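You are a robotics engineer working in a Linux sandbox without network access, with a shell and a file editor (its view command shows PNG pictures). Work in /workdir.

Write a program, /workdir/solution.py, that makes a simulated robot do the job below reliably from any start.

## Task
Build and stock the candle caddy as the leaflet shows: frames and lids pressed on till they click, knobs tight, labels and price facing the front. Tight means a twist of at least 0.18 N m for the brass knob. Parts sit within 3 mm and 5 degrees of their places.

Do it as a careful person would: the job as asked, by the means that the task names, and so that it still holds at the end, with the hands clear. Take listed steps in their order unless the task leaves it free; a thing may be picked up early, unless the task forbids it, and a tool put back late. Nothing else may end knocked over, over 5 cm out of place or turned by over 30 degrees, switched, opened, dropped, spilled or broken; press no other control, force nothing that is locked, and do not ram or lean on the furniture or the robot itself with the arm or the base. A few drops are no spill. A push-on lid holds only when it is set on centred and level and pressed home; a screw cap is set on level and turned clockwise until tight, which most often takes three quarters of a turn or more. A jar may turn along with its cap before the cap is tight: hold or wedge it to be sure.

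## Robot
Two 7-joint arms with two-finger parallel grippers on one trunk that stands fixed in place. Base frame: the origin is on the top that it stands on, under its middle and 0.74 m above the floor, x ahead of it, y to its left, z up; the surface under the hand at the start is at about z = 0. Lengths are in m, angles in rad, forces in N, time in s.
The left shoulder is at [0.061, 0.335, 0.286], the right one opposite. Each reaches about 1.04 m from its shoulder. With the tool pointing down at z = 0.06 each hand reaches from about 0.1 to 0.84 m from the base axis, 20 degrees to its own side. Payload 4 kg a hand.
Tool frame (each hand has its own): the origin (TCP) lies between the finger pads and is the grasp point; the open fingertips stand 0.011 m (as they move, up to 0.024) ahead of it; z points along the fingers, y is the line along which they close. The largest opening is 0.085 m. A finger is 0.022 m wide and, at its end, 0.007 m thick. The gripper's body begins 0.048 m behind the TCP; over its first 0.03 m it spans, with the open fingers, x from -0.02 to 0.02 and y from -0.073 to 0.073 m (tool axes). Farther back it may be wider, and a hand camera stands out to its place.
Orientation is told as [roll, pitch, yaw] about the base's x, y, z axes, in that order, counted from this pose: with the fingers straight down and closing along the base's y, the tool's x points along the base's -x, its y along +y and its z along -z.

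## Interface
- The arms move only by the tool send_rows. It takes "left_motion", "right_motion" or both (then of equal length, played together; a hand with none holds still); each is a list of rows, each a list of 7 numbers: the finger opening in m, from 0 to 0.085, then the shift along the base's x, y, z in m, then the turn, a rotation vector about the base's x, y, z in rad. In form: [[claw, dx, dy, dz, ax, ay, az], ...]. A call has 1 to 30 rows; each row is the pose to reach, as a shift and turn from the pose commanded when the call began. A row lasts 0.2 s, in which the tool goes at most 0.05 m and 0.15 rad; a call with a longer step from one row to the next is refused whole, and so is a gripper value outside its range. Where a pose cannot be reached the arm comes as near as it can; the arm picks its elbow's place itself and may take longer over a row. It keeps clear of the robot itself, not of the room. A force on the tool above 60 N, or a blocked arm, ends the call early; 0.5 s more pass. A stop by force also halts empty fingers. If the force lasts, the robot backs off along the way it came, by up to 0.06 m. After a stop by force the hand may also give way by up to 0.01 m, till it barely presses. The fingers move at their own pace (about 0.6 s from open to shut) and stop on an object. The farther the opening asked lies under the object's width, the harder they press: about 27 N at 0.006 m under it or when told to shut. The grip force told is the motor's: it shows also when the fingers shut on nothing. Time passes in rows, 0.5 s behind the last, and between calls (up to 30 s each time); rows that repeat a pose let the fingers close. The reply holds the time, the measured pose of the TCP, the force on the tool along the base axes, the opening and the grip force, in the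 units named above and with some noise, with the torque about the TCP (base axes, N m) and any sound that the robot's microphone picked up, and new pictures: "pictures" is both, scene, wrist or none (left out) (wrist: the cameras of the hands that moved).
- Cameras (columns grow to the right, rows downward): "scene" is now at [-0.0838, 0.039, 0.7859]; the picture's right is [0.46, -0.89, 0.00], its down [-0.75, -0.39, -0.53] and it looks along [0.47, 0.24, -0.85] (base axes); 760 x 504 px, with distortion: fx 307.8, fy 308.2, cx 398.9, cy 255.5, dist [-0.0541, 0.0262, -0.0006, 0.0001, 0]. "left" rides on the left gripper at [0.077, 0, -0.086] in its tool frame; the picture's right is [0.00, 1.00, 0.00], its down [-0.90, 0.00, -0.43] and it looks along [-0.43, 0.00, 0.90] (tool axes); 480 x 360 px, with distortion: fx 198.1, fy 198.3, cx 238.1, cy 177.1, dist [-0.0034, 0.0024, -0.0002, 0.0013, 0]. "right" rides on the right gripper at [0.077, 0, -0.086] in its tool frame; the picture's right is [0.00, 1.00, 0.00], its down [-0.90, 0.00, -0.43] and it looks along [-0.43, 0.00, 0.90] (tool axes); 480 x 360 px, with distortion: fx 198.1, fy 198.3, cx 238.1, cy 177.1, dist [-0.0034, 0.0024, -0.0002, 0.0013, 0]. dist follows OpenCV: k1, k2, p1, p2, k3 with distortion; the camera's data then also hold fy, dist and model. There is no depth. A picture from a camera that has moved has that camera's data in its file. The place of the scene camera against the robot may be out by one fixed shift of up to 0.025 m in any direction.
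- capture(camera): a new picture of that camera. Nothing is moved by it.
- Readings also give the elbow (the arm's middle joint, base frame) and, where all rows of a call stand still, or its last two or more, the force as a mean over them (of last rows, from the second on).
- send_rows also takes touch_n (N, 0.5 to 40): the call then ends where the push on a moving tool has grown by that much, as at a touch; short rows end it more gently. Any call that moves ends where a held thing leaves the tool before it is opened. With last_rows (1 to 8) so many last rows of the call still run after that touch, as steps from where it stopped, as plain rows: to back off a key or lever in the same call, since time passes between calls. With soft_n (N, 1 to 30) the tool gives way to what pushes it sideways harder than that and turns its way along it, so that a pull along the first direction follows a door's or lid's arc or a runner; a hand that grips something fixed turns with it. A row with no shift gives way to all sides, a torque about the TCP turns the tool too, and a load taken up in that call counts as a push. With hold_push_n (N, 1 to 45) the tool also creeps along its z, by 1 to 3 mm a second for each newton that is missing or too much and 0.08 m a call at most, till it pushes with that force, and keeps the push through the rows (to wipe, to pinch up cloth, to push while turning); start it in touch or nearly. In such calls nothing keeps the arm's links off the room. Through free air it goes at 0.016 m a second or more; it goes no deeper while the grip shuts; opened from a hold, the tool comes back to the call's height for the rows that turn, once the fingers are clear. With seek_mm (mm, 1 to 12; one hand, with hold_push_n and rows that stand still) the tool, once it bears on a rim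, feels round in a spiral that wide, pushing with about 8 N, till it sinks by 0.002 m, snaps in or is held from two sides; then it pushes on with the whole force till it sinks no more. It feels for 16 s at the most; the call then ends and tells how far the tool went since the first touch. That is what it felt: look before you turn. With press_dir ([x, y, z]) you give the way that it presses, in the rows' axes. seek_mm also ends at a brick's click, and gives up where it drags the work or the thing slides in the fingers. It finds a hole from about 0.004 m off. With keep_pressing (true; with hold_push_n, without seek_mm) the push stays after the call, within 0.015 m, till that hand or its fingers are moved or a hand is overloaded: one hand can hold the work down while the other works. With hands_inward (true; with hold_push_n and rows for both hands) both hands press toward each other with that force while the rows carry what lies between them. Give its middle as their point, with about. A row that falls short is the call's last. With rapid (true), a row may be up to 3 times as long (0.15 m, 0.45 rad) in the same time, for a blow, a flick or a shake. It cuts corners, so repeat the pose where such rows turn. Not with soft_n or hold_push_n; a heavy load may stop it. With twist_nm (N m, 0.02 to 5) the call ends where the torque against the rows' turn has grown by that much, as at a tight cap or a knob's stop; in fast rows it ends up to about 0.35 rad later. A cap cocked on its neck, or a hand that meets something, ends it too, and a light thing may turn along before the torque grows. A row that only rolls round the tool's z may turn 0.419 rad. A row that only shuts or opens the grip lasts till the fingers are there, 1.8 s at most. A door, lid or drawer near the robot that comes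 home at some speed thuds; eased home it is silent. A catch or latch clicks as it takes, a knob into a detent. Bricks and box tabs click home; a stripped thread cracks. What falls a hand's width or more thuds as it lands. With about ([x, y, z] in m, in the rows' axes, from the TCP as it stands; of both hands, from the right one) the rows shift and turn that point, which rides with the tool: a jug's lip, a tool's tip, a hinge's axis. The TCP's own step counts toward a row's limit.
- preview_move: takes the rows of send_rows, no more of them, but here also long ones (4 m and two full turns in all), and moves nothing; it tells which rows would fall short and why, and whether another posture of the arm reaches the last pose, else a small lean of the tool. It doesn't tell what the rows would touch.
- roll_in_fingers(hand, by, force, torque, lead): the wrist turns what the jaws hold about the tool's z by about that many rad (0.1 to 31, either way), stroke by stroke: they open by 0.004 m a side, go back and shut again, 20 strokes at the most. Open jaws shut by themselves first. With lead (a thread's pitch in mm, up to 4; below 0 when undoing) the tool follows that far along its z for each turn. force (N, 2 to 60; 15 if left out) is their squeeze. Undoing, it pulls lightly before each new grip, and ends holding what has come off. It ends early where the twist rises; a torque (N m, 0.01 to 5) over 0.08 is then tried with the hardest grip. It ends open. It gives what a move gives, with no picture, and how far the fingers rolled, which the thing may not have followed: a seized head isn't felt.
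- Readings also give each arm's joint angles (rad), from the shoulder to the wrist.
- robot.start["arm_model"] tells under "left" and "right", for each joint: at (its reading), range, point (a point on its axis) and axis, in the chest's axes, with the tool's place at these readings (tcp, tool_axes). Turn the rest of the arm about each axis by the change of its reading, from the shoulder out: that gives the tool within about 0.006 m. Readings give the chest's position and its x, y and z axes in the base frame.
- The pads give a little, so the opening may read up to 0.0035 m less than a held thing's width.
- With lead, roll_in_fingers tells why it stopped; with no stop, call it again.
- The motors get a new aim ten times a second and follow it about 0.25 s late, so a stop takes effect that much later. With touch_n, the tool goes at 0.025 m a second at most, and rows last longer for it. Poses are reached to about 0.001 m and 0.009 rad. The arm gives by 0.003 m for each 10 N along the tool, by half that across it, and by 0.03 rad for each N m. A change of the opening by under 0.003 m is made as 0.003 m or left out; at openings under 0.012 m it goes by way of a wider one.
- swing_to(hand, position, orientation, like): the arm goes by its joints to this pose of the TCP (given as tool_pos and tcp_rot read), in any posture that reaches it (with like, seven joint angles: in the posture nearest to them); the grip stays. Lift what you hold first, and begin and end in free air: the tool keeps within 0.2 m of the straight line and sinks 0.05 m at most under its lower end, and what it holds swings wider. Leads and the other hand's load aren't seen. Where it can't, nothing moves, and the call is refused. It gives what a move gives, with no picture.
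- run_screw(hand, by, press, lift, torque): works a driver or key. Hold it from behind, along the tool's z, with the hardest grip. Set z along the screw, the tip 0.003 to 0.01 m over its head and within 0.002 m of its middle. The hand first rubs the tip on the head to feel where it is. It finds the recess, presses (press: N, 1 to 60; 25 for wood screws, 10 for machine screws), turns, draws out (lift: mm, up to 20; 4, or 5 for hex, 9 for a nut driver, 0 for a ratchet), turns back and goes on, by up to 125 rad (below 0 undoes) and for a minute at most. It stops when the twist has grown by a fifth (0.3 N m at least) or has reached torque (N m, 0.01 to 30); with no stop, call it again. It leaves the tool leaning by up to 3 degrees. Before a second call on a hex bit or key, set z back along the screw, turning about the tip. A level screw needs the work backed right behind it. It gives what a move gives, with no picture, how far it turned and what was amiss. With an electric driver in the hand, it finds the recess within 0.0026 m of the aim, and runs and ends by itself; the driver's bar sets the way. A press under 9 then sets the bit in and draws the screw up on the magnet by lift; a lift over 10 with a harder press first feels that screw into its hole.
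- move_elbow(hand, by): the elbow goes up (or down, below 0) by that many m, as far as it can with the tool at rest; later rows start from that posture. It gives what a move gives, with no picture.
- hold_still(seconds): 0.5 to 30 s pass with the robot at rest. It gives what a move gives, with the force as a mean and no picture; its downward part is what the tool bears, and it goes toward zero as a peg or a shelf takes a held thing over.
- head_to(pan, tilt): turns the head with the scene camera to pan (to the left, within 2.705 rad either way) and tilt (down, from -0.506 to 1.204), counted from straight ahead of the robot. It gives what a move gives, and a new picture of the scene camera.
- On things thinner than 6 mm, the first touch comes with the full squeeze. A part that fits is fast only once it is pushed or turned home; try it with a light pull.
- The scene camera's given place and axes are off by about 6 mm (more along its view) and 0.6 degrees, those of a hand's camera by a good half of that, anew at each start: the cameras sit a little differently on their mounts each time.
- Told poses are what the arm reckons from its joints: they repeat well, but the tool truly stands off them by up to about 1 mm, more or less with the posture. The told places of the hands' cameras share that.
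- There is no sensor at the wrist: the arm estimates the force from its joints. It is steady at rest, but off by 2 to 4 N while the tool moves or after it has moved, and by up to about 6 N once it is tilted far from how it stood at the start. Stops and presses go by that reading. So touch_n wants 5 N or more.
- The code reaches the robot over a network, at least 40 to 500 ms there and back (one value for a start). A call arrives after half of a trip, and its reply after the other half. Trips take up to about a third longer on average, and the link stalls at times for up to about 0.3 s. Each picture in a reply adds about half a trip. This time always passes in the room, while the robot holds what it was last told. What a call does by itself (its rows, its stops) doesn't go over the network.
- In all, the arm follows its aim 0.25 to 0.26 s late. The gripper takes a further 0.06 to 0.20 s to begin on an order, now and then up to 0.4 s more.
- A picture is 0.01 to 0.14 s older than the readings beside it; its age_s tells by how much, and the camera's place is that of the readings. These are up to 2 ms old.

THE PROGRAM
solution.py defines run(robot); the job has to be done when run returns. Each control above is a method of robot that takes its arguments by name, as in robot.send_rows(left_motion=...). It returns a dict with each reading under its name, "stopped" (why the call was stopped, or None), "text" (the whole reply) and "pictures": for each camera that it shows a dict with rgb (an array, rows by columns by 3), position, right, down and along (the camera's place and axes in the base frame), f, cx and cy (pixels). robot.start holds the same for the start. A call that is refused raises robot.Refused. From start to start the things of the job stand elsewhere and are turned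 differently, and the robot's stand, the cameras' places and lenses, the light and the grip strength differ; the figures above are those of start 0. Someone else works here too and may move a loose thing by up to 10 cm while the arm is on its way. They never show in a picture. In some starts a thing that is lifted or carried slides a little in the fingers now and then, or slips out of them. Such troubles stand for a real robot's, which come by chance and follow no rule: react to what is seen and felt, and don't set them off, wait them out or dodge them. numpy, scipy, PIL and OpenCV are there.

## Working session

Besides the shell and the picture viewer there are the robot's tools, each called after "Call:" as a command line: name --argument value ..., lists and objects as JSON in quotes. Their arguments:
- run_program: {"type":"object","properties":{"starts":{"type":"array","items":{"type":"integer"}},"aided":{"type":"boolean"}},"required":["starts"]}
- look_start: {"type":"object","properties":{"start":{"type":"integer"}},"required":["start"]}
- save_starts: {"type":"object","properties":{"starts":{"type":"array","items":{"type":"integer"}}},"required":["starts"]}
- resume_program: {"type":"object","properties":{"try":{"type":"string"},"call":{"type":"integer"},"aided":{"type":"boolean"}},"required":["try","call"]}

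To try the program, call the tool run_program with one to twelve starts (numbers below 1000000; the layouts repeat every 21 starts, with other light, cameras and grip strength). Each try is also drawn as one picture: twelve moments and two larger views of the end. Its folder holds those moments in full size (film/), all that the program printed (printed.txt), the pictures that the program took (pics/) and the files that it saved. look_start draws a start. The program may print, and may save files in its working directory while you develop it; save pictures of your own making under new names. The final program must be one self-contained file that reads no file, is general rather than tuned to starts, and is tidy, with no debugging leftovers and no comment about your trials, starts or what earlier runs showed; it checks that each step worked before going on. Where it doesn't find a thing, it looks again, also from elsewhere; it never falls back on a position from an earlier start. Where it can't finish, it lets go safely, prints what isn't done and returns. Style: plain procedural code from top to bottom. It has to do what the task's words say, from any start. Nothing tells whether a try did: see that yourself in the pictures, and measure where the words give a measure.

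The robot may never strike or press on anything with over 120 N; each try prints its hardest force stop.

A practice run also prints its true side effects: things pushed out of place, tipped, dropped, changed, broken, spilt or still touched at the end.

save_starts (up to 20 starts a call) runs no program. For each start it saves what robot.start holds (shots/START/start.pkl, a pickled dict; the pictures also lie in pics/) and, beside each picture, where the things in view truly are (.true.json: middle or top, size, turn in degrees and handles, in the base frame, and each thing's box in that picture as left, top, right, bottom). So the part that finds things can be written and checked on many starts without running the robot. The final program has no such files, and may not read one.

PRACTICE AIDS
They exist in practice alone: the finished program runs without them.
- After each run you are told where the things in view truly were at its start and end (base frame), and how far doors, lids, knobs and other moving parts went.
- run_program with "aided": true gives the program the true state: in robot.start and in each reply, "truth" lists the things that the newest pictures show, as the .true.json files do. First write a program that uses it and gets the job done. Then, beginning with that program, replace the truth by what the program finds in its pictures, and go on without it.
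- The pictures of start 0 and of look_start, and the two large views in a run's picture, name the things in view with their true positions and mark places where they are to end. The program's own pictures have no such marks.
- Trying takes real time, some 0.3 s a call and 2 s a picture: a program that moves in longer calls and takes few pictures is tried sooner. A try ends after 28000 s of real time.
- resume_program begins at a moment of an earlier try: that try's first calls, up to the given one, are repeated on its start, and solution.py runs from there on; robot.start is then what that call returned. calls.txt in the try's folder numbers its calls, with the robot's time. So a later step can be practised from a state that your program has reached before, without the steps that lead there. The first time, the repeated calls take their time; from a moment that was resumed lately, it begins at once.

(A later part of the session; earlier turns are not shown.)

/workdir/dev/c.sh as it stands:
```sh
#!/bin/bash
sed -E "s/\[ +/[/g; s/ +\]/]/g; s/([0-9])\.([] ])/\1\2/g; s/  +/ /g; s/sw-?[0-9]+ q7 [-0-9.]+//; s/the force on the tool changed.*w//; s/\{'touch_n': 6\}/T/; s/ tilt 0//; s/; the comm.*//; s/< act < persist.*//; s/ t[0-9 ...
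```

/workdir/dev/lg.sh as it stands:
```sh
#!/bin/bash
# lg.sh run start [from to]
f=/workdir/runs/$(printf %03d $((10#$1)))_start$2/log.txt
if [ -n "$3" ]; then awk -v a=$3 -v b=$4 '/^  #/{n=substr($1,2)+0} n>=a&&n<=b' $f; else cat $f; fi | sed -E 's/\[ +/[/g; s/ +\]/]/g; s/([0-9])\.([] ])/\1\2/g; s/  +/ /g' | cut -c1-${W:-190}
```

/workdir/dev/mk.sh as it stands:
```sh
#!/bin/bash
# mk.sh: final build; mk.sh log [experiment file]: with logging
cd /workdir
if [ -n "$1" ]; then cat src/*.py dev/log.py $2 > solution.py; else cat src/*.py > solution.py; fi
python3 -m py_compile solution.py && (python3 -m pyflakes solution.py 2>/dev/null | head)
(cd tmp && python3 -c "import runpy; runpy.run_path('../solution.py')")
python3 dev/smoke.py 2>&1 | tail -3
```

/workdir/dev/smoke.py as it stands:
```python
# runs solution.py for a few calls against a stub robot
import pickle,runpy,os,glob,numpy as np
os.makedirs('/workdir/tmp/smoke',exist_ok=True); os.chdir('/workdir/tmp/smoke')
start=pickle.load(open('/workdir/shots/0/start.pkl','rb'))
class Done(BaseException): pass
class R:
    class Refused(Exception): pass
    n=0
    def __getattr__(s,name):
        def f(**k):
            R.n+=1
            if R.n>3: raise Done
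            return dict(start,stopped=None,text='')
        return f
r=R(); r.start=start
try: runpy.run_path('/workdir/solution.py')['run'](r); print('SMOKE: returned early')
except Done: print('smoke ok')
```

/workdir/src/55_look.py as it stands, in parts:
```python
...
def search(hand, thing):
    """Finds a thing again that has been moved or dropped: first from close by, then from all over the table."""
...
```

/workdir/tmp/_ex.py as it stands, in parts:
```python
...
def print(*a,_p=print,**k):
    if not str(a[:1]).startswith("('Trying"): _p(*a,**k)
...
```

```bash
cd /workdir && W=200; dev/lg.sh 043 107 | sed -n '/install knob/,$p' | grep -v " plan " | sed -E "s/'force': 20, 'lead': np.float64\(1.0\), //" | W=175 dev/c.sh | head -90
```

```text
== install knob call 467 real 1182 cpu 89
 - look_ahead
 #468 r swing_to p[419.8 -329.9 659.6] F[-0 -1 0] gap37.9  J0.0,0.0
 #469 l swing_to p[353.9 46.8 379.2] F[2 -1 0] gap0.0  J0.7,-0.0
 #470 l 3 p[353.7 47.2 329.9] F[1 -2 -1] gap0.0  J0.7,-0.0
 #473 l 21 p[368.9 57.2 330.1] F[1 -2 -2] gap0.0  J0.4,-0.4
 #474 l 15 p[379.9 64.4 330] F[0 -2 -1] gap0.0  J0.2,-0.7
 #477 l 17 p[354.2 82 330.2] F[1 -2 -1] gap0.0  J0.4,-0.4
 stud@479 q0.88 n35 moved [-0.3 0.1 -0] ERR -0.4 -0.6 -0.0 yaw 0.1
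 - make_way
 - fetch
 #480 l 7 p[509.7 229.6 330.9] F[1 -0 -1] gap41.5  J0.1,-0.1
 #481 l 7 p[578 473.3 329] F[0 -1 -2] gap41.5  J-0.2,0.1
 #482 l 7 p[579 509.8 98.6] F[0 -1 -0] gap41.5  J-0.3,0.1
 fit@484 knob q0.94 n47 x1 moved [-0 -0.5 0] [-0 -0 -0] at [588.1 565.6 0] ERR 0.1 -1.4 0.0 yaw 0.0
 fit@484 knob q0.96 n47 x1 moved [-0.1 -0.5 0] [0 -0 0] at [577.8 510.3 0] ERR -0.2 -1.7 0.0 yaw 0.0
 #485 l 5 T p[578 511.5 27.5] F[1 -1 -2] gap41.5  J-0.3,0.1
 #486 l 1 p[578 510.6 27.5] F[1 -1 -2] gap41.5  J-0.3,0.1
 #487 l 1 p[578.1 510.5 27.6] F[0 -1 -2] gap25.7  J-0.3,0.1
 fit@489 knob q0.91 n31 x5 moved [-0.2 -0.3 0] [-0 0 -0] at [578.2 510.2 0] ERR 0.2 -0.8 0.0 yaw 0.0
 #490 l 4 p[578.1 510.5 98.5] F[0 -1 -1] gap25.7  J-0.3,0.1
 - set_down
 #491 l 7 p[579.8 470.7 317.9] F[1 -1 -0] gap25.7  J-0.2,0.1
 #492 l 7 p[517.1 223.9 318.1] F[1 -1 -1] gap25.7  J0.2,0.0
 #493 l 7 p[360.9 65.2 317.6] F[1 -1 -2] gap25.7  J0.6,-0.1
 fit@495 knob HELD q0.97 n28 x1 moved [1.2 0.4 -1.6] [-6 14 -0] at [361.9 64.6 291.6] ERR -0.1 -0.4 1.6 yaw 0.0
 #496 l 3 T p[360.5 65 292.1] F[0 -2 -0] gap25.7  J0.6,-0.1
 #497 l 1 p[360.3 65 292.2] F[-0 -1 -1] gap25.7  J0.6,-0.2
 #498 l 1 p[358.9 65.8 293.2] F[-0 -2 -2] gap25.7  J0.6,-0.2
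 #499 l 1 p[359.6 64.3 291.9] F[-0 -1 -1] gap25.7  J0.6,-0.2
 #500 l 14 T p[359.9 65 283.8] F[1 -1 0] gap25.7  J0.6,-0.2 STOP 
 #501 l roll_in_fingers {'by': 3, 'torque': 0.25} p[359.9 65 283.4] F[1 -0 -1] gap25.7  J0.5,-0.3 STOP it has come off its thread and 
 TEXT ['fingers rolled: 1.047', 'strokes: 1']
 #502 l 1 p[359.9 65.2 283.4] F[1 -0 -1] gap42.0  J0.5,-0.3 HEARD snap
 - let_go
 #503 l 1 p[359.9 65.2 283.3] F[1 -0 -1] gap42.0  J0.5,-0.3
 #504 l 4 p[359.1 64.5 353.9] F[1 -1 -0] gap42.0  J0.5,-0.3
 - screw_on
 #505 l 12 p[360.7 64.2 354.1] F[-0 -1 -1] gap42.0  J0.6,-0.1
 #506 l 5 T p[360.6 63.8 283.6] F[0 -0 -1] gap42.0  J0.6,-0.1
 #507 l 1 p[360.4 65 283.7] F[1 -1 -1] gap42.0  J0.6,-0.1
 #508 l 1 p[360.7 63.7 282.6] F[1 -1 -0] gap42.0  J0.6,-0.1
 #509 l 1 p[360.3 64.7 283.9] F[1 -1 -1] gap42.0  J0.6,-0.1
 #510 l roll_in_fingers {'by': 16, 'torque': 0.25} p[359.6 65.3 281.6] F[1 -1 -2] gap38.4  J-0.0,-1.1
 TEXT ['fingers rolled: 16.005', 'strokes: 6']
 #511 l 1 p[359.6 65.3 281.6] F[2 -1 -2] gap41.5  J-0.0,-1.1
 #512 l 4 p[360.3 65.7 352.3] F[1 -2 -2] gap41.5  J-0.1,-1.2
 #513 l 21 p[361 64.6 353.7] F[2 -1 -1] gap41.5  J0.3,-0.6
 #514 l 9 p[360.6 64.2 353.2] F[0 -1 -1] gap41.5  J0.4,-0.4
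 #515 l 5 T p[361 64.4 280.5] F[0 -3 0] gap41.5  J0.4,-0.4
 #516 l roll_in_fingers {'by': 16, 'torque': 0.25} p[359.7 64.8 278.1] F[1 0 -0] gap37.9  J-0.0,-1.1
 TEXT ['fingers rolled: 16.005', 'strokes: 6']
 #517 l 1 p[359.7 64.8 278.1] F[1 0 -0] gap41.3  J-0.0,-1.1
 #518 l 4 p[359.2 64.8 348.6] F[1 -0 -1] gap41.3  J-0.0,-1.1
 #519 l 21 p[359.9 64.5 353.5] F[-0 -1 -0] gap41.3  J0.3,-0.6
 #520 l 9 p[360.2 64.8 353.1] F[0 -1 -0] gap41.3  J0.4,-0.4
 #521 l 5 T p[360.7 64.5 278] F[1 -2 -1] gap41.3  J0.4,-0.4
 #522 l roll_in_fingers {'by': 16, 'torque': 0.25} p[359.9 64.7 277.2] F[2 -2 -0] gap38.9  J-0.1,-1.5 STOP the twist at the wrist ro
 TEXT ['fingers rolled: 4.189', 'strokes: 3']
 #523 l 1 p[359.9 64.7 277.1] F[2 -2 -0] gap42.0  J-0.1,-1.5
 #524 l 4 p[359.6 65.1 347.9] F[2 -1 -1] gap42.0  J-0.1,-1.6
 #525 l 1 p[360.1 64.9 380.8] F[1 -0 -1] gap42.0  J-0.1,-1.6
 #526 l swing_to p[360.8 64.3 380] F[0 -1 -0] gap42.0  J0.7,-0.0
 #527 l 2 p[360.5 64.4 352.8] F[-0 -1 -0] gap42.0  J0.7,-0.0
 #528 l 5 T p[361 64.5 278] F[1 -1 1] gap42.0  J0.7,-0.0
 #529 l roll_in_fingers {'by': 2, 'torque': 0.32} p[361.3 65 277.5] F[2 -0 -0] gap38.9  J0.7,-0.0 STOP the twist at the wrist rose to
 TEXT ['fingers rolled: 0.035', 'strokes: 2']
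 #530 l 1 p[361.3 65 277.5] F[2 -0 -0] gap41.5  J0.7,-0.0
 #531 l 4 p[361.1 65.4 348] F[0 -2 -2] gap41.5  J0.7,-0.0
== install knob call 531 real 1617 cpu 90
 - look_ahead
 #532 l 10 p[345.4 355.1 329.8] F[1 -1 1] gap41.5  J0.2,0.3
 #535 l 20 p[378.5 341.1 330.1] F[0 -1 -1] gap41.5  J0.2,0.2
 #538 l 21 p[375.3 358.8 329.5] F[0 -1 0] gap41.5  J0.1,0.2
 #539 l 15 p[372.4 372.5 329.7] F[1 -1 -1] gap41.5  J0.0,0.2
 stud@541 q0.74 n23 moved [-0.6 0.6 -0] ERR -0.4 -0.2 -0.0 yaw 0.9
 - make_way
 - fetch
 #542 l 7 p[565.6 535 329] F[0 -0 -1] gap41.5  J-0.2,0.4
 #543 l 7 p[587.6 566 97.2] F[1 -2 -1] gap41.5  J-0.2,0.3
 fit@545 stand q1.00 n35 x1 moved [-2.1 -0.3 -0] [-0 -0 52] at [542.5 653.5 -0] 
 fit@545 knob q0.96 n48 x1 moved [-0 0.3 0] [-0 0 -0] at [588.1 566 0] ERR 0.1 -1.0 0.0 yaw 0.0
 #546 l 5 T p[587.5 566 27.9] F[2 -2 -1] gap41.5  J-0.3,0.3
 #547 l 1 p[587.6 566.1 28.3] F[2 -2 -1] gap25.7  J-0.3,0.3
 fit@549 knob q0.85 n29 x5 moved [-0.5 -0.3 0] [-0 -0 -0] at [587.5 566.1 0] ERR -0.5 -0.9 0.0 yaw 0.0
 #550 l 4 p[587.9 565.9 98.6] F[2 -1 -1] gap25.7  J-0.2,0.3
 - set_down
 #551 l 21 p[432 399 319.9] F[1 0 -1] gap25.7  J0.3,0.6
 #552 l 8 p[364.6 354.6 319.6] F[1 -1 0] gap25.7  J0.5,0.6
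 fit@554 knob HELD q0.97 n31 x1 moved [-0.3 0.3 -2.1] [-6 -14 -0] at [364.8 354.4 293.2] ERR -0.2 -0.6 1.2 yaw 0.0
```

```bash
cd /workdir && cat > tmp/pops.py <<'E'
import glob,re,sys
for f in sorted(glob.glob('runs/%s_*/log.txt'%sys.argv[1])):
    L=[l for l in open(f) if l.startswith('  #')]
    out=[]
    for i,l in enumerate(L):
        if 'HEARD' in l and 'pop' in l.split('HEARD')[1]:
            def d(l):
                n=l.split()[0]; k='roll'+re.search(r"'by': (\S+),",l)[1] if 'roll_in' in l else 'press' if 'hold_push' in l else 'touch'+l.split()[3] if 'touch_n' in l else 'row'+l.split()[3]
                return n+k+':'+l.split('HEARD')[1].strip()
            nx=[m for m in L[i+1:] if 'HEARD' in m][:1]
            out.append(d(l)+' -> '+' '.join(d(m) for m in nx))
    if out: print(f[5:17],' | '.join(out))
E
python3 tmp/pops.py '04[345]'
```

```text
043_start101 #568roll3:pop -> #569row1:snap | #582roll16:pop -> #583row1:snap
043_start103 #595touch14:pop -> #596roll3:snap | #603roll16:pop -> #604row1:snap
043_start105 #559touch14:pop -> #560roll3:snap
043_start106 #531touch14:pop -> #532roll3:snap
043_start107 #501roll3:pop -> #502row1:snap | #556touch14:pop -> #557roll3:snap
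043_start108 #505roll16:pop -> #506row1:snap
043_start110 #588touch14:pop -> #589roll3:snap
043_start111 #570touch14:pop -> #571roll3:snap
044_start116 #544roll16:pop -> #545row1:snap
044_start117 #630roll2:pop -> #631row1:snap
044_start120 #325touch20:pop -> #326row3:snap | #498touch14:pop -> #499roll3:snap
044_start121 #511touch14:pop -> #512roll3:snap
044_start122 #521touch14:pop -> #522roll3:snap
044_start124 #531roll3:pop -> #532row1:snap
045_start126 #472roll16:pop -> #473row1:snap
045_start127 #504roll16:pop -> #505row1:snap
045_start131 #464roll3:pop -> #465row1:snap
045_start132 #618roll16:pop -> #619row1:snap
045_start133 #476roll16:pop -> #477row1:snap
045_start134 #651roll16:pop -> #652row1:snap
045_start135 #402row1:pop -> #433press:snap | #661roll16:pop -> #662row1:snap
045_start136 #529roll3:pop -> #530row1:snap
```

```bash
cd /workdir && dev/mk.sh log
```

```text
smoke ok
```

Call:
run_program --starts '[138,139,140,141,142,143,144,145,147,148,149,150]' --aided true

```text
start 138: the program ran to its end; ended at 1499 s after 642 calls; force stops 0; side effects: none; picture: runs/049_start138/film.png
truly, at the start (base frame, m): caddy base middle [0.403, 0.223, 0.018], turned 96.0 degrees; upper tier middle [0.549, 0.275, 0.014], turned 89.0 degrees; wooden handle bar middle [0.233, 0.236, 0.008], turned 84.0 degrees; small brown candle middle [0.434, 0.487, 0.031], turned 136.0 degrees; small green candle middle [0.458, 0.58, 0.031], turned 177.0 degrees; small brown candle middle [0.406, 0.675, 0.031], turned 117.0 degrees; small green candle middle [0.333, 0.514, 0.031], turned 81.0 degrees; small brown candle middle [0.319, 0.656, 0.031], turned 171.0 degrees; chalk price sign middle [0.569, 0.688, 0.023], turned 111.0 degrees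; end frame middle [0.329, -0.088, 0.131], turned 119.0 degrees; brass knob middle [0.502, 0.465, 0.012], turned 98.0 degrees; end frame middle [0.285, -0.01, 0.131], turned 119.0 degrees; brass knob middle [0.527, 0.574, 0.012], turned 71.0 degrees; small candle lid middle [0.528, 0.035, 0.009], turned 95.0 degrees; small candle lid middle [0.563, -0.062, 0.009], turned -175.0 degrees; small candle lid middle [0.454, -0.189, 0.009], turned -150.0 degrees
truly, at the end (base frame, m): caddy base middle [0.403, 0.222, 0.018], turned 97.0 degrees; upper tier middle [0.396, 0.22, 0.142], turned 97.0 degrees; wooden handle bar middle [0.395, 0.221, 0.242], turned 97.0 degrees; small brown candle middle [0.406, 0.138, 0.043], turned 97.0 degrees; small green candle middle [0.402, 0.17, 0.162], turned 97.0 degrees; small brown candle middle [0.385, 0.305, 0.043], turned 97.0 degrees; small green candle middle [0.396, 0.22, 0.043], turned 97.0 degrees; small brown candle middle [0.39, 0.27, 0.162], turned 97.0 degrees; chalk price sign middle [0.453, 0.228, 0.025], turned 97.0 degrees; end frame middle [0.379, 0.365, 0.137], turned 97.0 degrees; brass knob middle [0.413, 0.077, 0.262], turned 61.0 degrees; end frame middle [0.413, 0.077, 0.137], turned 96.0 degrees; brass knob middle [0.379, 0.365, 0.262], turned -164.0 degrees; small candle lid middle [0.396, 0.22, 0.077], turned 102.0 degrees; small candle lid middle [0.402, 0.17, 0.196], turned -145.0 degrees; small candle lid middle [0.39, 0.27, 0.196], turned -98.0 degrees
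Trying again: the fingers have missed the knob
Trying again: the knob is not where it was
The caddy is built and stocked.

start 139: the program ran to its end; ended at 1570 s after 700 calls; force stops 0; side effects: none; picture: runs/049_start139/film.png
truly, at the start (base frame, m): caddy base middle [0.288, 0.211, 0.018], turned -81.0 degrees; upper tier middle [0.463, 0.222, 0.014], turned 83.0 degrees; wooden handle bar middle [0.157, 0.223, 0.008], turned 83.0 degrees; small brown candle middle [0.324, 0.483, 0.031], turned 157.0 degrees; small green candle middle [0.336, 0.577, 0.031], turned 42.0 degrees; small brown candle middle [0.336, 0.659, 0.031], turned 117.0 degrees; small green candle middle [0.192, 0.519, 0.031], turned 56.0 degrees; small brown candle middle [0.229, 0.644, 0.031], turned 9.0 degrees; chalk price sign middle [0.458, 0.686, 0.023], turned 95.0 degrees; end frame middle [0.194, -0.128, 0.131], turned 86.0 degrees; brass knob middle [0.467, 0.488, 0.012], turned 86.0 degrees; end frame middle [0.2, -0.038, 0.131], turned 86.0 degrees; brass knob middle [0.427, 0.581, 0.012], turned 7.0 degrees; small candle lid middle [0.438, 0.017, 0.009], turned 88.0 degrees; small candle lid middle [0.443, -0.063, 0.009], turned 102.0 degrees; small candle lid middle [0.375, -0.188, 0.009], turned 148.0 degrees
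truly, at the end (base frame, m): caddy base middle [0.288, 0.21, 0.018], turned -81.0 degrees; upper tier middle [0.295, 0.212, 0.142], turned 99.0 degrees; wooden handle bar middle [0.295, 0.212, 0.242], turned 99.0 degrees; small brown candle middle [0.282, 0.296, 0.043], turned -80.0 degrees; small green candle middle [0.295, 0.212, 0.043], turned -81.0 degrees; small brown candle middle [0.301, 0.163, 0.162], turned -79.0 degrees; small green candle middle [0.286, 0.261, 0.162], turned -81.0 degrees; small brown candle middle [0.308, 0.128, 0.043], turned -80.0 degrees; chalk price sign middle [0.237, 0.203, 0.025], turned -81.0 degrees; end frame middle [0.317, 0.068, 0.137], turned 99.0 degrees; brass knob middle [0.272, 0.355, 0.262], turned 53.0 degrees; end frame middle [0.272, 0.355, 0.137], turned 98.0 degrees; brass knob middle [0.317, 0.068, 0.262], turned -5.0 degrees; small candle lid middle [0.282, 0.296, 0.077], turned -172.0 degrees; small candle lid middle [0.308, 0.128, 0.077], turned 109.0 degrees; small candle lid middle [0.301, 0.163, 0.196], turned -179.0 degrees
Trying again: the frame has slipped out
Trying again: the fingers have missed the bar
Trying again: the fingers have missed the bar
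The caddy is built and stocked.

start 140: the program ran to its end; ended at 1383 s after 592 calls; force stops 0; side effects: none; picture: runs/049_start140/film.png
truly, at the start (base frame, m): caddy base middle [0.322, 0.238, 0.018], turned 92.0 degrees; upper tier middle [0.494, 0.296, 0.014], turned 82.0 degrees; wooden handle bar middle [0.203, 0.291, 0.008], turned 99.0 degrees; small brown candle middle [0.396, 0.493, 0.031], turned 101.0 degrees; small green candle middle [0.386, 0.578, 0.031], turned 44.0 degrees; small brown candle middle [0.394, 0.7, 0.031], turned 121.0 degrees; small green candle middle [0.255, 0.516, 0.031], turned -36.0 degrees; chalk price sign middle [0.545, 0.684, 0.023], turned 90.0 degrees; end frame middle [0.176, -0.079, 0.131], turned 113.0 degrees; brass knob middle [0.498, 0.5, 0.012], turned 123.0 degrees; end frame middle [0.141, 0.004, 0.131], turned 113.0 degrees; brass knob middle [0.524, 0.562, 0.012], turned 91.0 degrees; small candle lid middle [0.519, 0.085, 0.009], turned 59.0 degrees; small candle lid middle [0.519, -0.044, 0.009], turned 91.0 degrees; small candle lid middle [0.501, -0.124, 0.009], turned 125.0 degrees; small candle lid middle [0.318, -0.077, 0.009], turned 12.0 degrees
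truly, at the end (base frame, m): caddy base middle [0.322, 0.238, 0.018], turned 92.0 degrees; upper tier middle [0.314, 0.239, 0.142], turned 92.0 degrees; wooden handle bar middle [0.315, 0.237, 0.242], turned 92.0 degrees; small brown candle middle [0.316, 0.153, 0.043], turned 92.0 degrees; small green candle middle [0.316, 0.189, 0.162], turned 92.0 degrees; small brown candle middle [0.312, 0.29, 0.162], turned 92.0 degrees; small green candle middle [0.315, 0.238, 0.043], turned 93.0 degrees; small brown candle middle [0.313, 0.323, 0.043], turned 92.0 degrees; chalk price sign middle [0.372, 0.239, 0.025], turned 92.0 degrees; end frame middle [0.311, 0.383, 0.137], turned -88.0 degrees; brass knob middle [0.319, 0.093, 0.262], turned 108.0 degrees; end frame middle [0.319, 0.093, 0.137], turned 91.0 degrees; brass knob middle [0.311, 0.383, 0.262], turned -150.0 degrees; small candle lid middle [0.315, 0.238, 0.077], turned 61.0 degrees; small candle lid middle [0.316, 0.189, 0.196], turned 115.0 degrees; small candle lid middle [0.312, 0.29, 0.196], turned 149.0 degrees
The caddy is built and stocked.

start 141: the program ran to its end; ended at 1446 s after 616 calls; force stops 0; side effects: none; picture: runs/049_start141/film.png
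truly, at the start (base frame, m): caddy base middle [0.393, 0.266, 0.018], turned 95.0 degrees; upper tier middle [0.559, 0.29, 0.014], turned 95.0 degrees; wooden handle bar middle [0.229, 0.248, 0.008], turned 90.0 degrees; small brown candle middle [0.429, 0.477, 0.031], turned 128.0 degrees; small green candle middle [0.437, 0.58, 0.031], turned 58.0 degrees; small brown candle middle [0.45, 0.661, 0.031], turned -164.0 degrees; small green candle middle [0.201, 0.483, 0.031], turned 90.0 degrees; small brown candle middle [0.281, 0.627, 0.031], turned 166.0 degrees; chalk price sign middle [0.558, 0.618, 0.023], turned 66.0 degrees; end frame middle [0.292, -0.143, 0.131], turned 100.0 degrees; brass knob middle [0.496, 0.509, 0.012], turned 102.0 degrees; end frame middle [0.277, -0.054, 0.131], turned 100.0 degrees; brass knob middle [0.582, 0.514, 0.012], turned -14.0 degrees; small candle lid middle [0.572, 0.019, 0.009], turned 87.0 degrees; small candle lid middle [0.542, -0.053, 0.009], turned 72.0 degrees; small candle lid middle [0.463, -0.216, 0.009], turned 61.0 degrees
truly, at the end (base frame, m): caddy base middle [0.393, 0.266, 0.018], turned 95.0 degrees; upper tier middle [0.385, 0.265, 0.142], turned 95.0 degrees; wooden handle bar middle [0.385, 0.266, 0.242], turned 95.0 degrees; small brown candle middle [0.393, 0.181, 0.043], turned 96.0 degrees; small green candle middle [0.387, 0.266, 0.043], turned 95.0 degrees; small brown candle middle [0.38, 0.315, 0.162], turned 94.0 degrees; small green candle middle [0.389, 0.216, 0.162], turned 95.0 degrees; small brown candle middle [0.378, 0.35, 0.043], turned 95.0 degrees; chalk price sign middle [0.443, 0.271, 0.025], turned 95.0 degrees; end frame middle [0.373, 0.41, 0.137], turned 95.0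 degrees; brass knob middle [0.399, 0.121, 0.262], turned 20.0 degrees; end frame middle [0.399, 0.121, 0.137], turned 95.0 degrees; brass knob middle [0.373, 0.41, 0.262], turned 110.0 degrees; small candle lid middle [0.387, 0.266, 0.077], turned 111.0 degrees; small candle lid middle [0.389, 0.216, 0.196], turned 108.0 degrees; small candle lid middle [0.38, 0.315, 0.196], turned 111.0 degrees
Trying again: the fingers have missed the tier
Trying again: the tier is not where it was
Trying again: the green candle is not where it was
The caddy is built and stocked.

start 142: the program ran to its end; ended at 1424 s after 680 calls; force stops 0; side effects: none; picture: runs/049_start142/film.png
truly, at the start (base frame, m): caddy base middle [0.433, 0.224, 0.018], turned 82.0 degrees; upper tier middle [0.577, 0.223, 0.014], turned 95.0 degrees; wooden handle bar middle [0.248, 0.312, 0.008], turned 93.0 degrees; small brown candle middle [0.455, 0.434, 0.031], turned 126.0 degrees; small green candle middle [0.445, 0.536, 0.031], turned 57.0 degrees; small brown candle middle [0.457, 0.694, 0.031], turned 100.0 degrees; small green candle middle [0.325, 0.465, 0.031], turned 70.0 degrees; small brown candle middle [0.38, 0.639, 0.031], turned 73.0 degrees; chalk price sign middle [0.561, 0.624, 0.023], turned 72.0 degrees; end frame middle [0.287, -0.088, 0.131], turned 130.0 degrees; brass knob middle [0.528, 0.513, 0.012], turned 111.0 degrees; end frame middle [0.23, -0.019, 0.131], turned 130.0 degrees; brass knob middle [0.584, 0.455, 0.012], turned -16.0 degrees; small candle lid middle [0.575, 0.014, 0.009], turned 78.0 degrees; small candle lid middle [0.562, -0.063, 0.009], turned 104.0 degrees; small candle lid middle [0.539, -0.173, 0.009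], turned 100.0 degrees
truly, at the end (base frame, m): caddy base middle [0.433, 0.224, 0.018], turned 82.0 degrees; upper tier middle [0.426, 0.226, 0.142], turned 82.0 degrees; wooden handle bar middle [0.426, 0.224, 0.242], turned 82.0 degrees; small brown candle middle [0.414, 0.141, 0.043], turned 83.0 degrees; small green candle middle [0.42, 0.176, 0.162], turned 82.0 degrees; small brown candle middle [0.432, 0.274, 0.162], turned 83.0 degrees; small green candle middle [0.427, 0.225, 0.043], turned 82.0 degrees; small brown candle middle [0.438, 0.309, 0.043], turned 82.0 degrees; chalk price sign middle [0.483, 0.216, 0.025], turned 82.0 degrees; end frame middle [0.446, 0.369, 0.137], turned -98.0 degrees; brass knob middle [0.446, 0.368, 0.262], turned -166.0 degrees; end frame middle [0.405, 0.081, 0.137], turned 81.0 degrees; brass knob middle [0.405, 0.081, 0.262], turned -93.0 degrees; small candle lid middle [0.427, 0.225, 0.077], turned 93.0 degrees; small candle lid middle [0.42, 0.176, 0.196], turned 119.0 degrees; small candle lid middle [0.432, 0.274, 0.196], turned 145.0 degrees
Trying again: the fingers have missed the lid
Trying again: the lid is not where it was
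The caddy is built and stocked.

start 143: the program ran to its end; ended at 1644 s after 655 calls; force stops 0; side effects: none; picture: runs/049_start143/film.png
truly, at the start (base frame, m): caddy base middle [0.41, 0.238, 0.018], turned 94.0 degrees; upper tier middle [0.569, 0.303, 0.014], turned -91.0 degrees; wooden handle bar middle [0.254, 0.232, 0.008], turned 83.0 degrees; small brown candle middle [0.438, 0.45, 0.031], turned 138.0 degrees; small green candle middle [0.459, 0.548, 0.031], turned 22.0 degrees; small brown candle middle [0.367, 0.699, 0.031], turned 146.0 degrees; small green candle middle [0.313, 0.466, 0.031], turned 26.0 degrees; small brown candle middle [0.37, 0.615, 0.031], turned 135.0 degrees; chalk price sign middle [0.459, 0.722, 0.023], turned 66.0 degrees; end frame middle [0.319, -0.126, 0.131], turned 95.0 degrees; brass knob middle [0.526, 0.492, 0.012], turned 99.0 degrees; end frame middle [0.311, -0.036, 0.131], turned 95.0 degrees; brass knob middle [0.577, 0.516, 0.012], turned -3.0 degrees; small candle lid middle [0.582, 0.015, 0.009], turned 95.0 degrees; small candle lid middle [0.53, -0.081, 0.009], turned 90.0 degrees; small candle lid middle [0.532, -0.165, 0.009], turned 123.0 degrees
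truly, at the end (base frame, m): caddy base middle [0.41, 0.238, 0.018], turned 94.0 degrees; upper tier middle [0.402, 0.237, 0.142], turned -86.0 degrees; wooden handle bar middle [0.402, 0.237, 0.242], turned 94.0 degrees; small brown candle middle [0.409, 0.153, 0.043], turned 94.0 degrees; small green candle middle [0.406, 0.188, 0.162], turned 94.0 degrees; small brown candle middle [0.398, 0.286, 0.162], turned 94.0 degrees; small green candle middle [0.404, 0.238, 0.043], turned 94.0 degrees; small brown candle middle [0.397, 0.322, 0.043], turned 94.0 degrees; chalk price sign middle [0.461, 0.243, 0.025], turned 94.0 degrees; end frame middle [0.392, 0.382, 0.137], turned 94.0 degrees; brass knob middle [0.414, 0.093, 0.262], turned 178.0 degrees; end frame middle [0.414, 0.093, 0.137], turned 94.0 degrees; brass knob middle [0.392, 0.382, 0.262], turned 120.0 degrees; small candle lid middle [0.404, 0.238, 0.077], turned 122.0 degrees; small candle lid middle [0.406, 0.188, 0.196], turned 116.0 degrees; small candle lid middle [0.398, 0.286, 0.196], turned 142.0 degrees
Trying again: the candle does not stand true
Trying again: the knob is not where it was
The caddy is built and stocked.

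start 144: the program ran to its end; ended at 1564 s after 686 calls; force stops 0; side effects: none; picture: runs/049_start144/film.png
truly, at the start (base frame, m): caddy base middle [0.355, 0.26, 0.018], turned -82.0 degrees; upper tier middle [0.492, 0.376, 0.014], turned 92.0 degrees; wooden handle bar middle [0.189, 0.257, 0.008], turned -69.0 degrees; small brown candle middle [0.346, 0.498, 0.031], turned 40.0 degrees; small green candle middle [0.335, 0.586, 0.031], turned -2.0 degrees; small brown candle middle [0.342, 0.691, 0.031], turned 103.0 degrees; small green candle middle [0.194, 0.49, 0.031], turned 174.0 degrees; chalk price sign middle [0.473, 0.667, 0.023], turned 90.0 degrees; end frame middle [0.162, -0.057, 0.131], turned 85.0 degrees; brass knob middle [0.423, 0.464, 0.012], turned 97.0 degrees; end frame middle [0.17, 0.033, 0.131], turned 85.0 degrees; brass knob middle [0.408, 0.581, 0.012], turned 52.0 degrees; small candle lid middle [0.485, 0.033, 0.009], turned 76.0 degrees; small candle lid middle [0.482, -0.056, 0.009], turned 83.0 degrees; small candle lid middle [0.433, -0.144, 0.009], turned 62.0 degrees; small candle lid middle [0.297, -0.01, 0.009], turned 121.0 degrees
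truly, at the end (base frame, m): caddy base middle [0.355, 0.26, 0.018], turned -82.0 degrees; upper tier middle [0.361, 0.261, 0.142], turned 98.0 degrees; wooden handle bar middle [0.362, 0.262, 0.242], turned -81.0 degrees; small brown candle middle [0.349, 0.344, 0.043], turned -82.0 degrees; small green candle middle [0.362, 0.262, 0.043], turned -81.0 degrees; small brown candle middle [0.368, 0.212, 0.162], turned -82.0 degrees; small green candle middle [0.353, 0.31, 0.162], turned -83.0 degrees; small brown candle middle [0.373, 0.177, 0.043], turned -81.0 degrees; chalk price sign middle [0.304, 0.255, 0.025], turned -82.0 degrees; end frame middle [0.383, 0.118, 0.137], turned 98.0 degrees; brass knob middle [0.341, 0.405, 0.262], turned 85.0 degrees; end frame middle [0.341, 0.405, 0.137], turned 98.0 degrees; brass knob middle [0.383, 0.118, 0.262], turned -3.0 degrees; small candle lid middle [0.349, 0.344, 0.077], turned 106.0 degrees; small candle lid middle [0.373, 0.177, 0.077], turned 91.0 degrees; small candle lid middle [0.368, 0.212, 0.196], turned 93.0 degrees
The caddy is built and stocked.

start 145: the program ran to its end; ended at 1363 s after 561 calls; force stops 0; side effects: none; picture: runs/049_start145/film.png
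truly, at the start (base frame, m): caddy base middle [0.299, 0.249, 0.018], turned 93.0 degrees; upper tier middle [0.436, 0.251, 0.014], turned 83.0 degrees; wooden handle bar middle [0.169, 0.209, 0.008], turned 96.0 degrees; small brown candle middle [0.307, 0.479, 0.031], turned 136.0 degrees; small green candle middle [0.329, 0.578, 0.031], turned 49.0 degrees; small brown candle middle [0.331, 0.671, 0.031], turned 105.0 degrees; small green candle middle [0.23, 0.478, 0.031], turned 78.0 degrees; small brown candle middle [0.239, 0.608, 0.031], turned 141.0 degrees; chalk price sign middle [0.461, 0.625, 0.023], turned 93.0 degrees; end frame middle [0.162, -0.121, 0.131], turned 92.0 degrees; brass knob middle [0.485, 0.477, 0.012], turned -40.0 degrees; end frame middle [0.16, -0.031, 0.131], turned 92.0 degrees; brass knob middle [0.472, 0.537, 0.012], turned 56.0 degrees; small candle lid middle [0.439, 0.041, 0.009], turned -2.0 degrees; small candle lid middle [0.44, -0.063, 0.009], turned -145.0 degrees; small candle lid middle [0.341, -0.206, 0.009], turned 88.0 degrees
truly, at the end (base frame, m): caddy base middle [0.299, 0.249, 0.018], turned 93.0 degrees; upper tier middle [0.291, 0.248, 0.142], turned 92.0 degrees; wooden handle bar middle [0.292, 0.248, 0.242], turned 93.0 degrees; small brown candle middle [0.296, 0.163, 0.043], turned 93.0 degrees; small green candle middle [0.292, 0.198, 0.162], turned 92.0 degrees; small brown candle middle [0.288, 0.298, 0.162], turned 93.0 degrees; small green candle middle [0.293, 0.249, 0.043], turned 93.0 degrees; small brown candle middle [0.288, 0.333, 0.043], turned 94.0 degrees; chalk price sign middle [0.349, 0.253, 0.025], turned 92.0 degrees; end frame middle [0.285, 0.393, 0.137], turned -88.0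 degrees; brass knob middle [0.299, 0.104, 0.262], turned -122.0 degrees; end frame middle [0.299, 0.104, 0.137], turned 92.0 degrees; brass knob middle [0.285, 0.394, 0.262], turned 177.0 degrees; small candle lid middle [0.293, 0.249, 0.077], turned 23.0 degrees; small candle lid middle [0.292, 0.198, 0.196], turned -143.0 degrees; small candle lid middle [0.288, 0.298, 0.196], turned 136.0 degrees
The caddy is built and stocked.

start 147: the program ran to its end; ended at 1381 s after 640 calls; force stops 0; side effects: none; picture: runs/049_start147/film.png
truly, at the start (base frame, m): caddy base middle [0.374, 0.226, 0.018], turned 86.0 degrees; upper tier middle [0.513, 0.259, 0.014], turned 91.0 degrees; wooden handle bar middle [0.18, 0.222, 0.008], turned -94.0 degrees; small brown candle middle [0.438, 0.478, 0.031], turned 98.0 degrees; small green candle middle [0.421, 0.565, 0.031], turned 43.0 degrees; small brown candle middle [0.344, 0.687, 0.031], turned 103.0 degrees; small green candle middle [0.281, 0.519, 0.031], turned 104.0 degrees; small brown candle middle [0.243, 0.618, 0.031], turned 174.0 degrees; chalk price sign middle [0.553, 0.686, 0.023], turned 111.0 degrees; end frame middle [0.278, -0.141, 0.131], turned 82.0 degrees; brass knob middle [0.571, 0.471, 0.012], turned 115.0 degrees; end frame middle [0.29, -0.052, 0.131], turned 82.0 degrees; brass knob middle [0.544, 0.552, 0.012], turned 101.0 degrees; small candle lid middle [0.564, 0.027, 0.009], turned 107.0 degrees; small candle lid middle [0.528, -0.05, 0.009], turned 111.0 degrees; small candle lid middle [0.563, -0.187, 0.009], turned 86.0 degrees
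truly, at the end (base frame, m): caddy base middle [0.374, 0.225, 0.018], turned 86.0 degrees; upper tier middle [0.368, 0.226, 0.142], turned 86.0 degrees; wooden handle bar middle [0.368, 0.226, 0.242], turned -94.0 degrees; small brown candle middle [0.361, 0.142, 0.043], turned 86.0 degrees; small green candle middle [0.363, 0.177, 0.162], turned 86.0 degrees; small brown candle middle [0.371, 0.276, 0.162], turned 86.0 degrees; small green candle middle [0.368, 0.226, 0.043], turned 86.0 degrees; small brown candle middle [0.373, 0.311, 0.043], turned 86.0 degrees; chalk price sign middle [0.425, 0.222, 0.025], turned 85.0 degrees; end frame middle [0.378, 0.371, 0.137], turned 86.0 degrees; brass knob middle [0.356, 0.081, 0.262], turned 48.0 degrees; end frame middle [0.356, 0.081, 0.137], turned 85.0 degrees; brass knob middle [0.378, 0.371, 0.262], turned -173.0 degrees; small candle lid middle [0.368, 0.226, 0.077], turned 102.0 degrees; small candle lid middle [0.373, 0.311, 0.077], turned 154.0 degrees; small candle lid middle [0.371, 0.276, 0.196], turned 126.0 degrees
Trying again: the fingers have missed the lid
Trying again: the lid is not where it was
Trying again: the bar has slipped out
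The caddy is built and stocked.

start 148: the program ran to its end; ended at 1529 s after 638 calls; force stops 0; side effects: none; picture: runs/049_start148/film.png
truly, at the start (base frame, m): caddy base middle [0.306, 0.222, 0.018], turned -107.0 degrees; upper tier middle [0.479, 0.245, 0.014], turned 79.0 degrees; wooden handle bar middle [0.12, 0.095, 0.008], turned -101.0 degrees; small brown candle middle [0.388, 0.476, 0.031], turned 98.0 degrees; small green candle middle [0.392, 0.562, 0.031], turned 48.0 degrees; small brown candle middle [0.293, 0.683, 0.031], turned 28.0 degrees; small green candle middle [0.219, 0.52, 0.031], turned 104.0 degrees; small brown candle middle [0.287, 0.604, 0.031], turned 55.0 degrees; chalk price sign middle [0.496, 0.702, 0.023], turned 67.0 degrees; end frame middle [0.268, -0.124, 0.131], turned 78.0 degrees; brass knob middle [0.466, 0.438, 0.012], turned 106.0 degrees; end frame middle [0.286, -0.036, 0.131], turned 78.0 degrees; brass knob middle [0.542, 0.539, 0.012], turned 88.0 degrees; small candle lid middle [0.508, 0.001, 0.009], turned 86.0 degrees; small candle lid middle [0.523, -0.076, 0.009], turned -48.0 degrees; small candle lid middle [0.484, -0.155, 0.009], turned 96.0 degrees
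truly, at the end (base frame, m): caddy base middle [0.306, 0.222, 0.018], turned -107.0 degrees; upper tier middle [0.314, 0.219, 0.142], turned 73.0 degrees; wooden handle bar middle [0.314, 0.22, 0.242], turned -107.0 degrees; small brown candle middle [0.338, 0.301, 0.043], turned -107.0 degrees; small green candle middle [0.314, 0.22, 0.043], turned -107.0 degrees; small brown candle middle [0.301, 0.17, 0.162], turned -106.0 degrees; small green candle middle [0.328, 0.267, 0.162], turned -107.0 degrees; small brown candle middle [0.289, 0.138, 0.043], turned -107.0 degrees; chalk price sign middle [0.259, 0.238, 0.025], turned -106.0 degrees; end frame middle [0.271, 0.081, 0.137], turned 73.0 degrees; brass knob middle [0.354, 0.359, 0.262], turned 93.0 degrees; end frame middle [0.354, 0.359, 0.137], turned 73.0 degrees; brass knob middle [0.271, 0.081, 0.262], turned 32.0 degrees; small candle lid middle [0.314, 0.22, 0.077], turned 90.0 degrees; small candle lid middle [0.328, 0.267, 0.196], turned -19.0 degrees; small candle lid middle [0.301, 0.17, 0.196], turned 124.0 degrees
The caddy is built and stocked.

start 149: the program ran to its end; ended at 1441 s after 635 calls; force stops 0; side effects: none; picture: runs/049_start149/film.png
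truly, at the start (base frame, m): caddy base middle [0.37, 0.21, 0.018], turned 89.0 degrees; upper tier middle [0.569, 0.286, 0.014], turned 85.0 degrees; wooden handle bar middle [0.232, 0.249, 0.008], turned 100.0 degrees; small brown candle middle [0.453, 0.446, 0.031], turned 102.0 degrees; small green candle middle [0.441, 0.56, 0.031], turned 41.0 degrees; small brown candle middle [0.431, 0.647, 0.031], turned -88.0 degrees; small green candle middle [0.35, 0.534, 0.031], turned 163.0 degrees; small brown candle middle [0.348, 0.608, 0.031], turned 89.0 degrees; chalk price sign middle [0.543, 0.654, 0.023], turned 130.0 degrees; end frame middle [0.234, -0.144, 0.131], turned 98.0 degrees; brass knob middle [0.578, 0.512, 0.012], turned 88.0 degrees; end frame middle [0.221, -0.055, 0.131], turned 98.0 degrees; brass knob middle [0.588, 0.567, 0.012], turned 116.0 degrees; small candle lid middle [0.535, 0.045, 0.009], turned 59.0 degrees; small candle lid middle [0.562, -0.068, 0.009], turned 74.0 degrees; small candle lid middle [0.467, -0.22, 0.009], turned 57.0 degrees
truly, at the end (base frame, m): caddy base middle [0.37, 0.21, 0.018], turned 89.0 degrees; upper tier middle [0.363, 0.21, 0.142], turned 89.0 degrees; wooden handle bar middle [0.362, 0.21, 0.242], turned 89.0 degrees; small brown candle middle [0.361, 0.125, 0.043], turned 89.0 degrees; small green candle middle [0.363, 0.211, 0.043], turned 90.0 degrees; small brown candle middle [0.363, 0.294, 0.043], turned 90.0 degrees; small green candle middle [0.361, 0.161, 0.162], turned 89.0 degrees; small brown candle middle [0.363, 0.261, 0.162], turned 88.0 degrees; chalk price sign middle [0.42, 0.21, 0.025], turned 89.0 degrees; end frame middle [0.364, 0.355, 0.137], turned 90.0 degrees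; brass knob middle [0.361, 0.065, 0.262], turned 46.0 degrees; end frame middle [0.361, 0.065, 0.137], turned 89.0 degrees; brass knob middle [0.364, 0.355, 0.262], turned -129.0 degrees; small candle lid middle [0.363, 0.211, 0.077], turned 82.0 degrees; small candle lid middle [0.361, 0.161, 0.196], turned 95.0 degrees; small candle lid middle [0.363, 0.261, 0.196], turned 100.0 degrees
Trying again: the fingers have missed the lid
Trying again: the lid is not where it was
The caddy is built and stocked.

start 150: the program ran to its end; ended at 1308 s after 833 calls; force stops 0; side effects: none; picture: runs/049_start150/film.png
truly, at the start (base frame, m): caddy base middle [0.39, 0.274, 0.018], turned 90.0 degrees; upper tier middle [0.568, 0.233, 0.014], turned 93.0 degrees; wooden handle bar middle [0.266, 0.256, 0.008], turned -101.0 degrees; small brown candle middle [0.432, 0.488, 0.031], turned -16.0 degrees; small green candle middle [0.418, 0.569, 0.031], turned 30.0 degrees; small brown candle middle [0.368, 0.7, 0.031], turned 99.0 degrees; small green candle middle [0.305, 0.525, 0.031], turned 80.0 degrees; small brown candle middle [0.329, 0.617, 0.031], turned 148.0 degrees; chalk price sign middle [0.459, 0.672, 0.023], turned 126.0 degrees; end frame middle [0.257, -0.073, 0.131], turned 124.0 degrees; brass knob middle [0.567, 0.521, 0.012], turned 87.0 degrees; end frame middle [0.206, 0.001, 0.131], turned 124.0 degrees; brass knob middle [0.543, 0.463, 0.012], turned 86.0 degrees; small candle lid middle [0.528, 0.015, 0.009], turned 76.0 degrees; small candle lid middle [0.551, -0.068, 0.009], turned 93.0 degrees; small candle lid middle [0.525, -0.167, 0.009], turned -58.0 degrees
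truly, at the end (base frame, m): caddy base middle [0.39, 0.273, 0.018], turned 90.0 degrees; upper tier middle [0.568, 0.233, 0.014], turned 93.0 degrees; wooden handle bar middle [0.266, 0.256, 0.008], turned -101.0 degrees; small brown candle middle [0.384, 0.188, 0.043], turned 90.0 degrees; small green candle middle [0.418, 0.569, 0.031], turned 30.0 degrees; small brown candle middle [0.368, 0.7, 0.031], turned 99.0 degrees; small green candle middle [0.384, 0.274, 0.043], turned 90.0 degrees; small brown candle middle [0.383, 0.358, 0.043], turned 91.0 degrees; chalk price sign middle [0.459, 0.672, 0.023], turned 126.0 degrees; end frame middle [0.257, -0.073, 0.131], turned 124.0 degrees; brass knob middle [0.567, 0.521, 0.012], turned 87.0 degrees; end frame middle [0.206, 0.001, 0.131], turned 124.0 degrees; brass knob middle [0.543, 0.463, 0.012], turned 86.0 degrees; small candle lid middle [0.384, 0.274, 0.077], turned 98.0 degrees; small candle lid middle [0.383, 0.358, 0.078], turned 131.0 degrees; small candle lid middle [0.525, -0.167, 0.009], turned -58.0 degrees
Trying again: the lid has slipped out
Trying again: the lid is nowhere to be seen
Trying again: the lid is nowhere to be seen
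Trying again: the lid is nowhere to be seen
Trying again: the lid is nowhere to be seen
Trying again: the lid is nowhere to be seen
Trying again: the lid is nowhere to be seen
Trying again: the lid is nowhere to be seen
Trying again: the lid is nowhere to be seen
Trying again: the lid is nowhere to be seen
Trying again: the lid is nowhere to be seen
Trying again: the lid is nowhere to be seen
Stopped: the lid is nowhere to be seen. Not done: right lower lid, left frame, right frame, upper tier, left upper candle, right upper candle, left upper lid, right upper lid, handle bar, left knob, right knob, price sign.
```

```bash
cd /workdir; dev/lg.sh 049 150 | grep -v " plan " | dev/c.sh | awk '/== install lid/{n++} n>=3' | head -40; python3 dev/score.py 049
```

```text
== install lid call 201 real 277 cpu 21
 - make_way
 - fetch
 #202 l 7 p[525.2 79.6 155.5] F[0 0 -1] gap64.7  J0.5,-0.1
 #203 l 6 p[550.1 -67.7 95.9] F[1 0 -2] gap64.7  J0.6,-0.1
 fit@205 lid q1.00 n71 x1 moved [-3.1 1 -0] [-0 0 0] at [524.9 -167 -0] ERR -0.1 -0.0 -0.0 yaw 0.0
 fit@205 lid q0.99 n74 x1 moved [-0.3 0.4 -0] [-0 -0 -0] at [550.5 -67.6 -0] ERR -0.5 0.4 -0.0 yaw 0.0
 #206 l 5 T p[549.6 -67.4 25.6] F[0 -0 -1] gap64.7  J0.6,-0.1
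 #207 l 1 p[549.7 -67.5 25.6] F[1 -0 -1] gap47.6  J0.6,-0.1
 fit@209 lid q0.96 n75 x4 moved [-0.4 0.3 0] [0 -0 -0] at [550 -67.6 0] ERR 0.0 0.4 0.0 yaw 0.0 tilt 1
 #210 l 4 p[549.7 -67.5 95.6] F[2 0 -2] gap47.6  J0.6,-0.1
 - set_down
 #211 l 7 p[541.1 113.3 159.5] F[0 1 -2] gap47.6  J0.4,-0.1
 #212 l 11 p[382.6 358.5 128.4] F[2 -2 -3] gap47.3  J-0.0,0.1
 fit@214 lid HELD q0.96 n79 x1 moved [0.3 0.4 5.4] [-5 -23 0] at [383.4 358.1 97.7] ERR 0.4 0.1 0.7 yaw 0.0
 fit@214 brown candle q0.92 n49 x5 moved [-0.5 -0.1 0] [-0 -0 0] at [383.1 358.6 11.7] ERR 0.1 0.6 -0.3 yaw 0.1
 #215 l 2 T p[381.4 357.7 109] F[1 0 -0] gap40.9  J-0.0,0.1 STOP the held thing left the tool
!!! MISHAP ('the lid has slipped out',) call 215 follow < lower < set_down < bring < install 
 #217 l 3 p[381.7 357.5 159.4] F[-0 -1 -1] gap40.9  J-0.0,0.1
 - search
 #218 l 6 p[450.2 358.1 308.1] F[1 -0 -0] gap40.9  J-0.0,0.1
 fit@220 lid NONE q0.00 n0 x21 moved [0 0 0] [0 0 0] at [382.7 357.6 0] ERR -0.3 -0.4 -70.0 yaw 0.0
 #221 l 17 p[356.7 419.6 308.1] F[0 2 -0] gap40.9  J-0.0,0.3
 fit@223 lid NONE q0.00 n0 x21 moved [0 0 0] [0 0 0] at [382.7 357.6 0] ERR -0.3 -0.4 -70.0 yaw 0.0
 #224 l 21 p[363.1 339.8 308] F[1 1 -0] gap40.9  J0.1,0.1
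 #225 l 12 p[356.5 295.3 308.4] F[1 1 -3] gap40.9  J0.2,0.1
 fit@227 lid NONE q0.00 n0 x21 moved [0 0 0] [0 0 0] at [382.7 357.6 0] ERR -0.3 -0.4 -70.0 yaw 0.0
 #228 l 21 p[346.1 583.9 399.5] F[-0 0 -1] gap40.9  J-0.3,0.5
 #229 l 8 p[250.5 704.5 399.4] F[2 1 -1] gap40.9  J-0.4,0.8
 #232 l 7 p[428.5 532.4 400] F[-0 1 -2] gap40.9  J-0.1,0.5
 #235 l 7 p[477.4 288.7 399.3] F[1 -1 -1] gap40.9  J0.3,0.2
 #238 l 7 p[381.6 60.2 399.4] F[-0 0 -2] gap40.9  J0.6,-0.1
 #241 l 6 p[192.3 -68.3 400] F[-0 -2 -2] gap40.9  J1.0,-0.3
 fit@243 lid NONE q0.00 n0 x21 moved [0 0 0] [0 0 0] at [382.7 357.6 0] ERR -0.3 -0.4 -70.0 yaw 0.0
 #244 l 5 p[206.4 102.6 399.6] F[-0 -0 -2] gap40.9  J0.8,-0.1
 #247 l 6 p[318.3 251.2 400.5] F[-0 -0 -1] gap40.9  J0.5,0.2
 #250 l 6 p[308.1 435.5 399.6] F[1 0 -1] gap40.9  J0.3,0.5
 #253 l 6 p[181.6 570.5 400] F[-1 0 -1] gap40.9  J0.0,0.7
 fit@255 lid NONE q0.00 n0 x21 moved [0 0 0] [0 0 0] at [382.7 357.6 0] ERR -0.3 -0.4 -70.0 yaw 0.0
 #256 l 7 p[399.3 706.5 399.7] F[1 1 -2] gap40.9  J-0.3,1.0
049_start138 12 gr(-1.4,0.0,0|0,0)
049_start139 12 br(-1.2,-1.2,0|2,0)
049_start140 12 br(2.1,1.6,0|0,0) ti(1.1,1.0,0|0,0)
049_start141 12 br(-0.1,1.5,0|-1,0) gr(0.5,1.5,0|-0,0)
049_start142 12 gr(0.7,-1.3,0|0,0)
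049_start143 12 br(-1.2,1.3,0|-0,0)
049_start144 12 br(1.3,-0.9,0|-0,0) gr(0.6,-1.8,0|-1,0) si(-2.1,-0.7,0|-0,0)
049_start145 12 br(-0.4,1.6,0|0,0) gr(-0.5,2.4,0|-1,0) si(1.7,0.5,0|-1,0)
049_start147 12 
049_start148 12 br(1.2,3.2,0|1,0) gr(-0.4,1.4,0|-0,0) gr(0.5,1.3,0|-0,0) ti(0.5,1.7,0|-0,0) ba(-0.4,1.4,0|-0,0) si(-1.9,1.1,0|1,0)
049_start149 12 gr(1.0,1.2,0|-0,0)
049_start150 11 br(-41.9,-153.1,0|-35,0) br(98.6,-248.7,0|-34,0) gr(337.5,-397.3,-12|-95,0) gr(113.9,-201.9,0|-35,0) ti(-24.3,-330.1,-128|-32,0) ba(166.0,-94.5,-234|-46,0) si(399.0,-431.9,-2|1,0) kn(68.4,-492.7,-250|0,0) kn(34.3,-440.0,-250|0,0) fr(45.2,99.6,-6|-1,0) fr(135.1,99.6,-6|-1,0)
```

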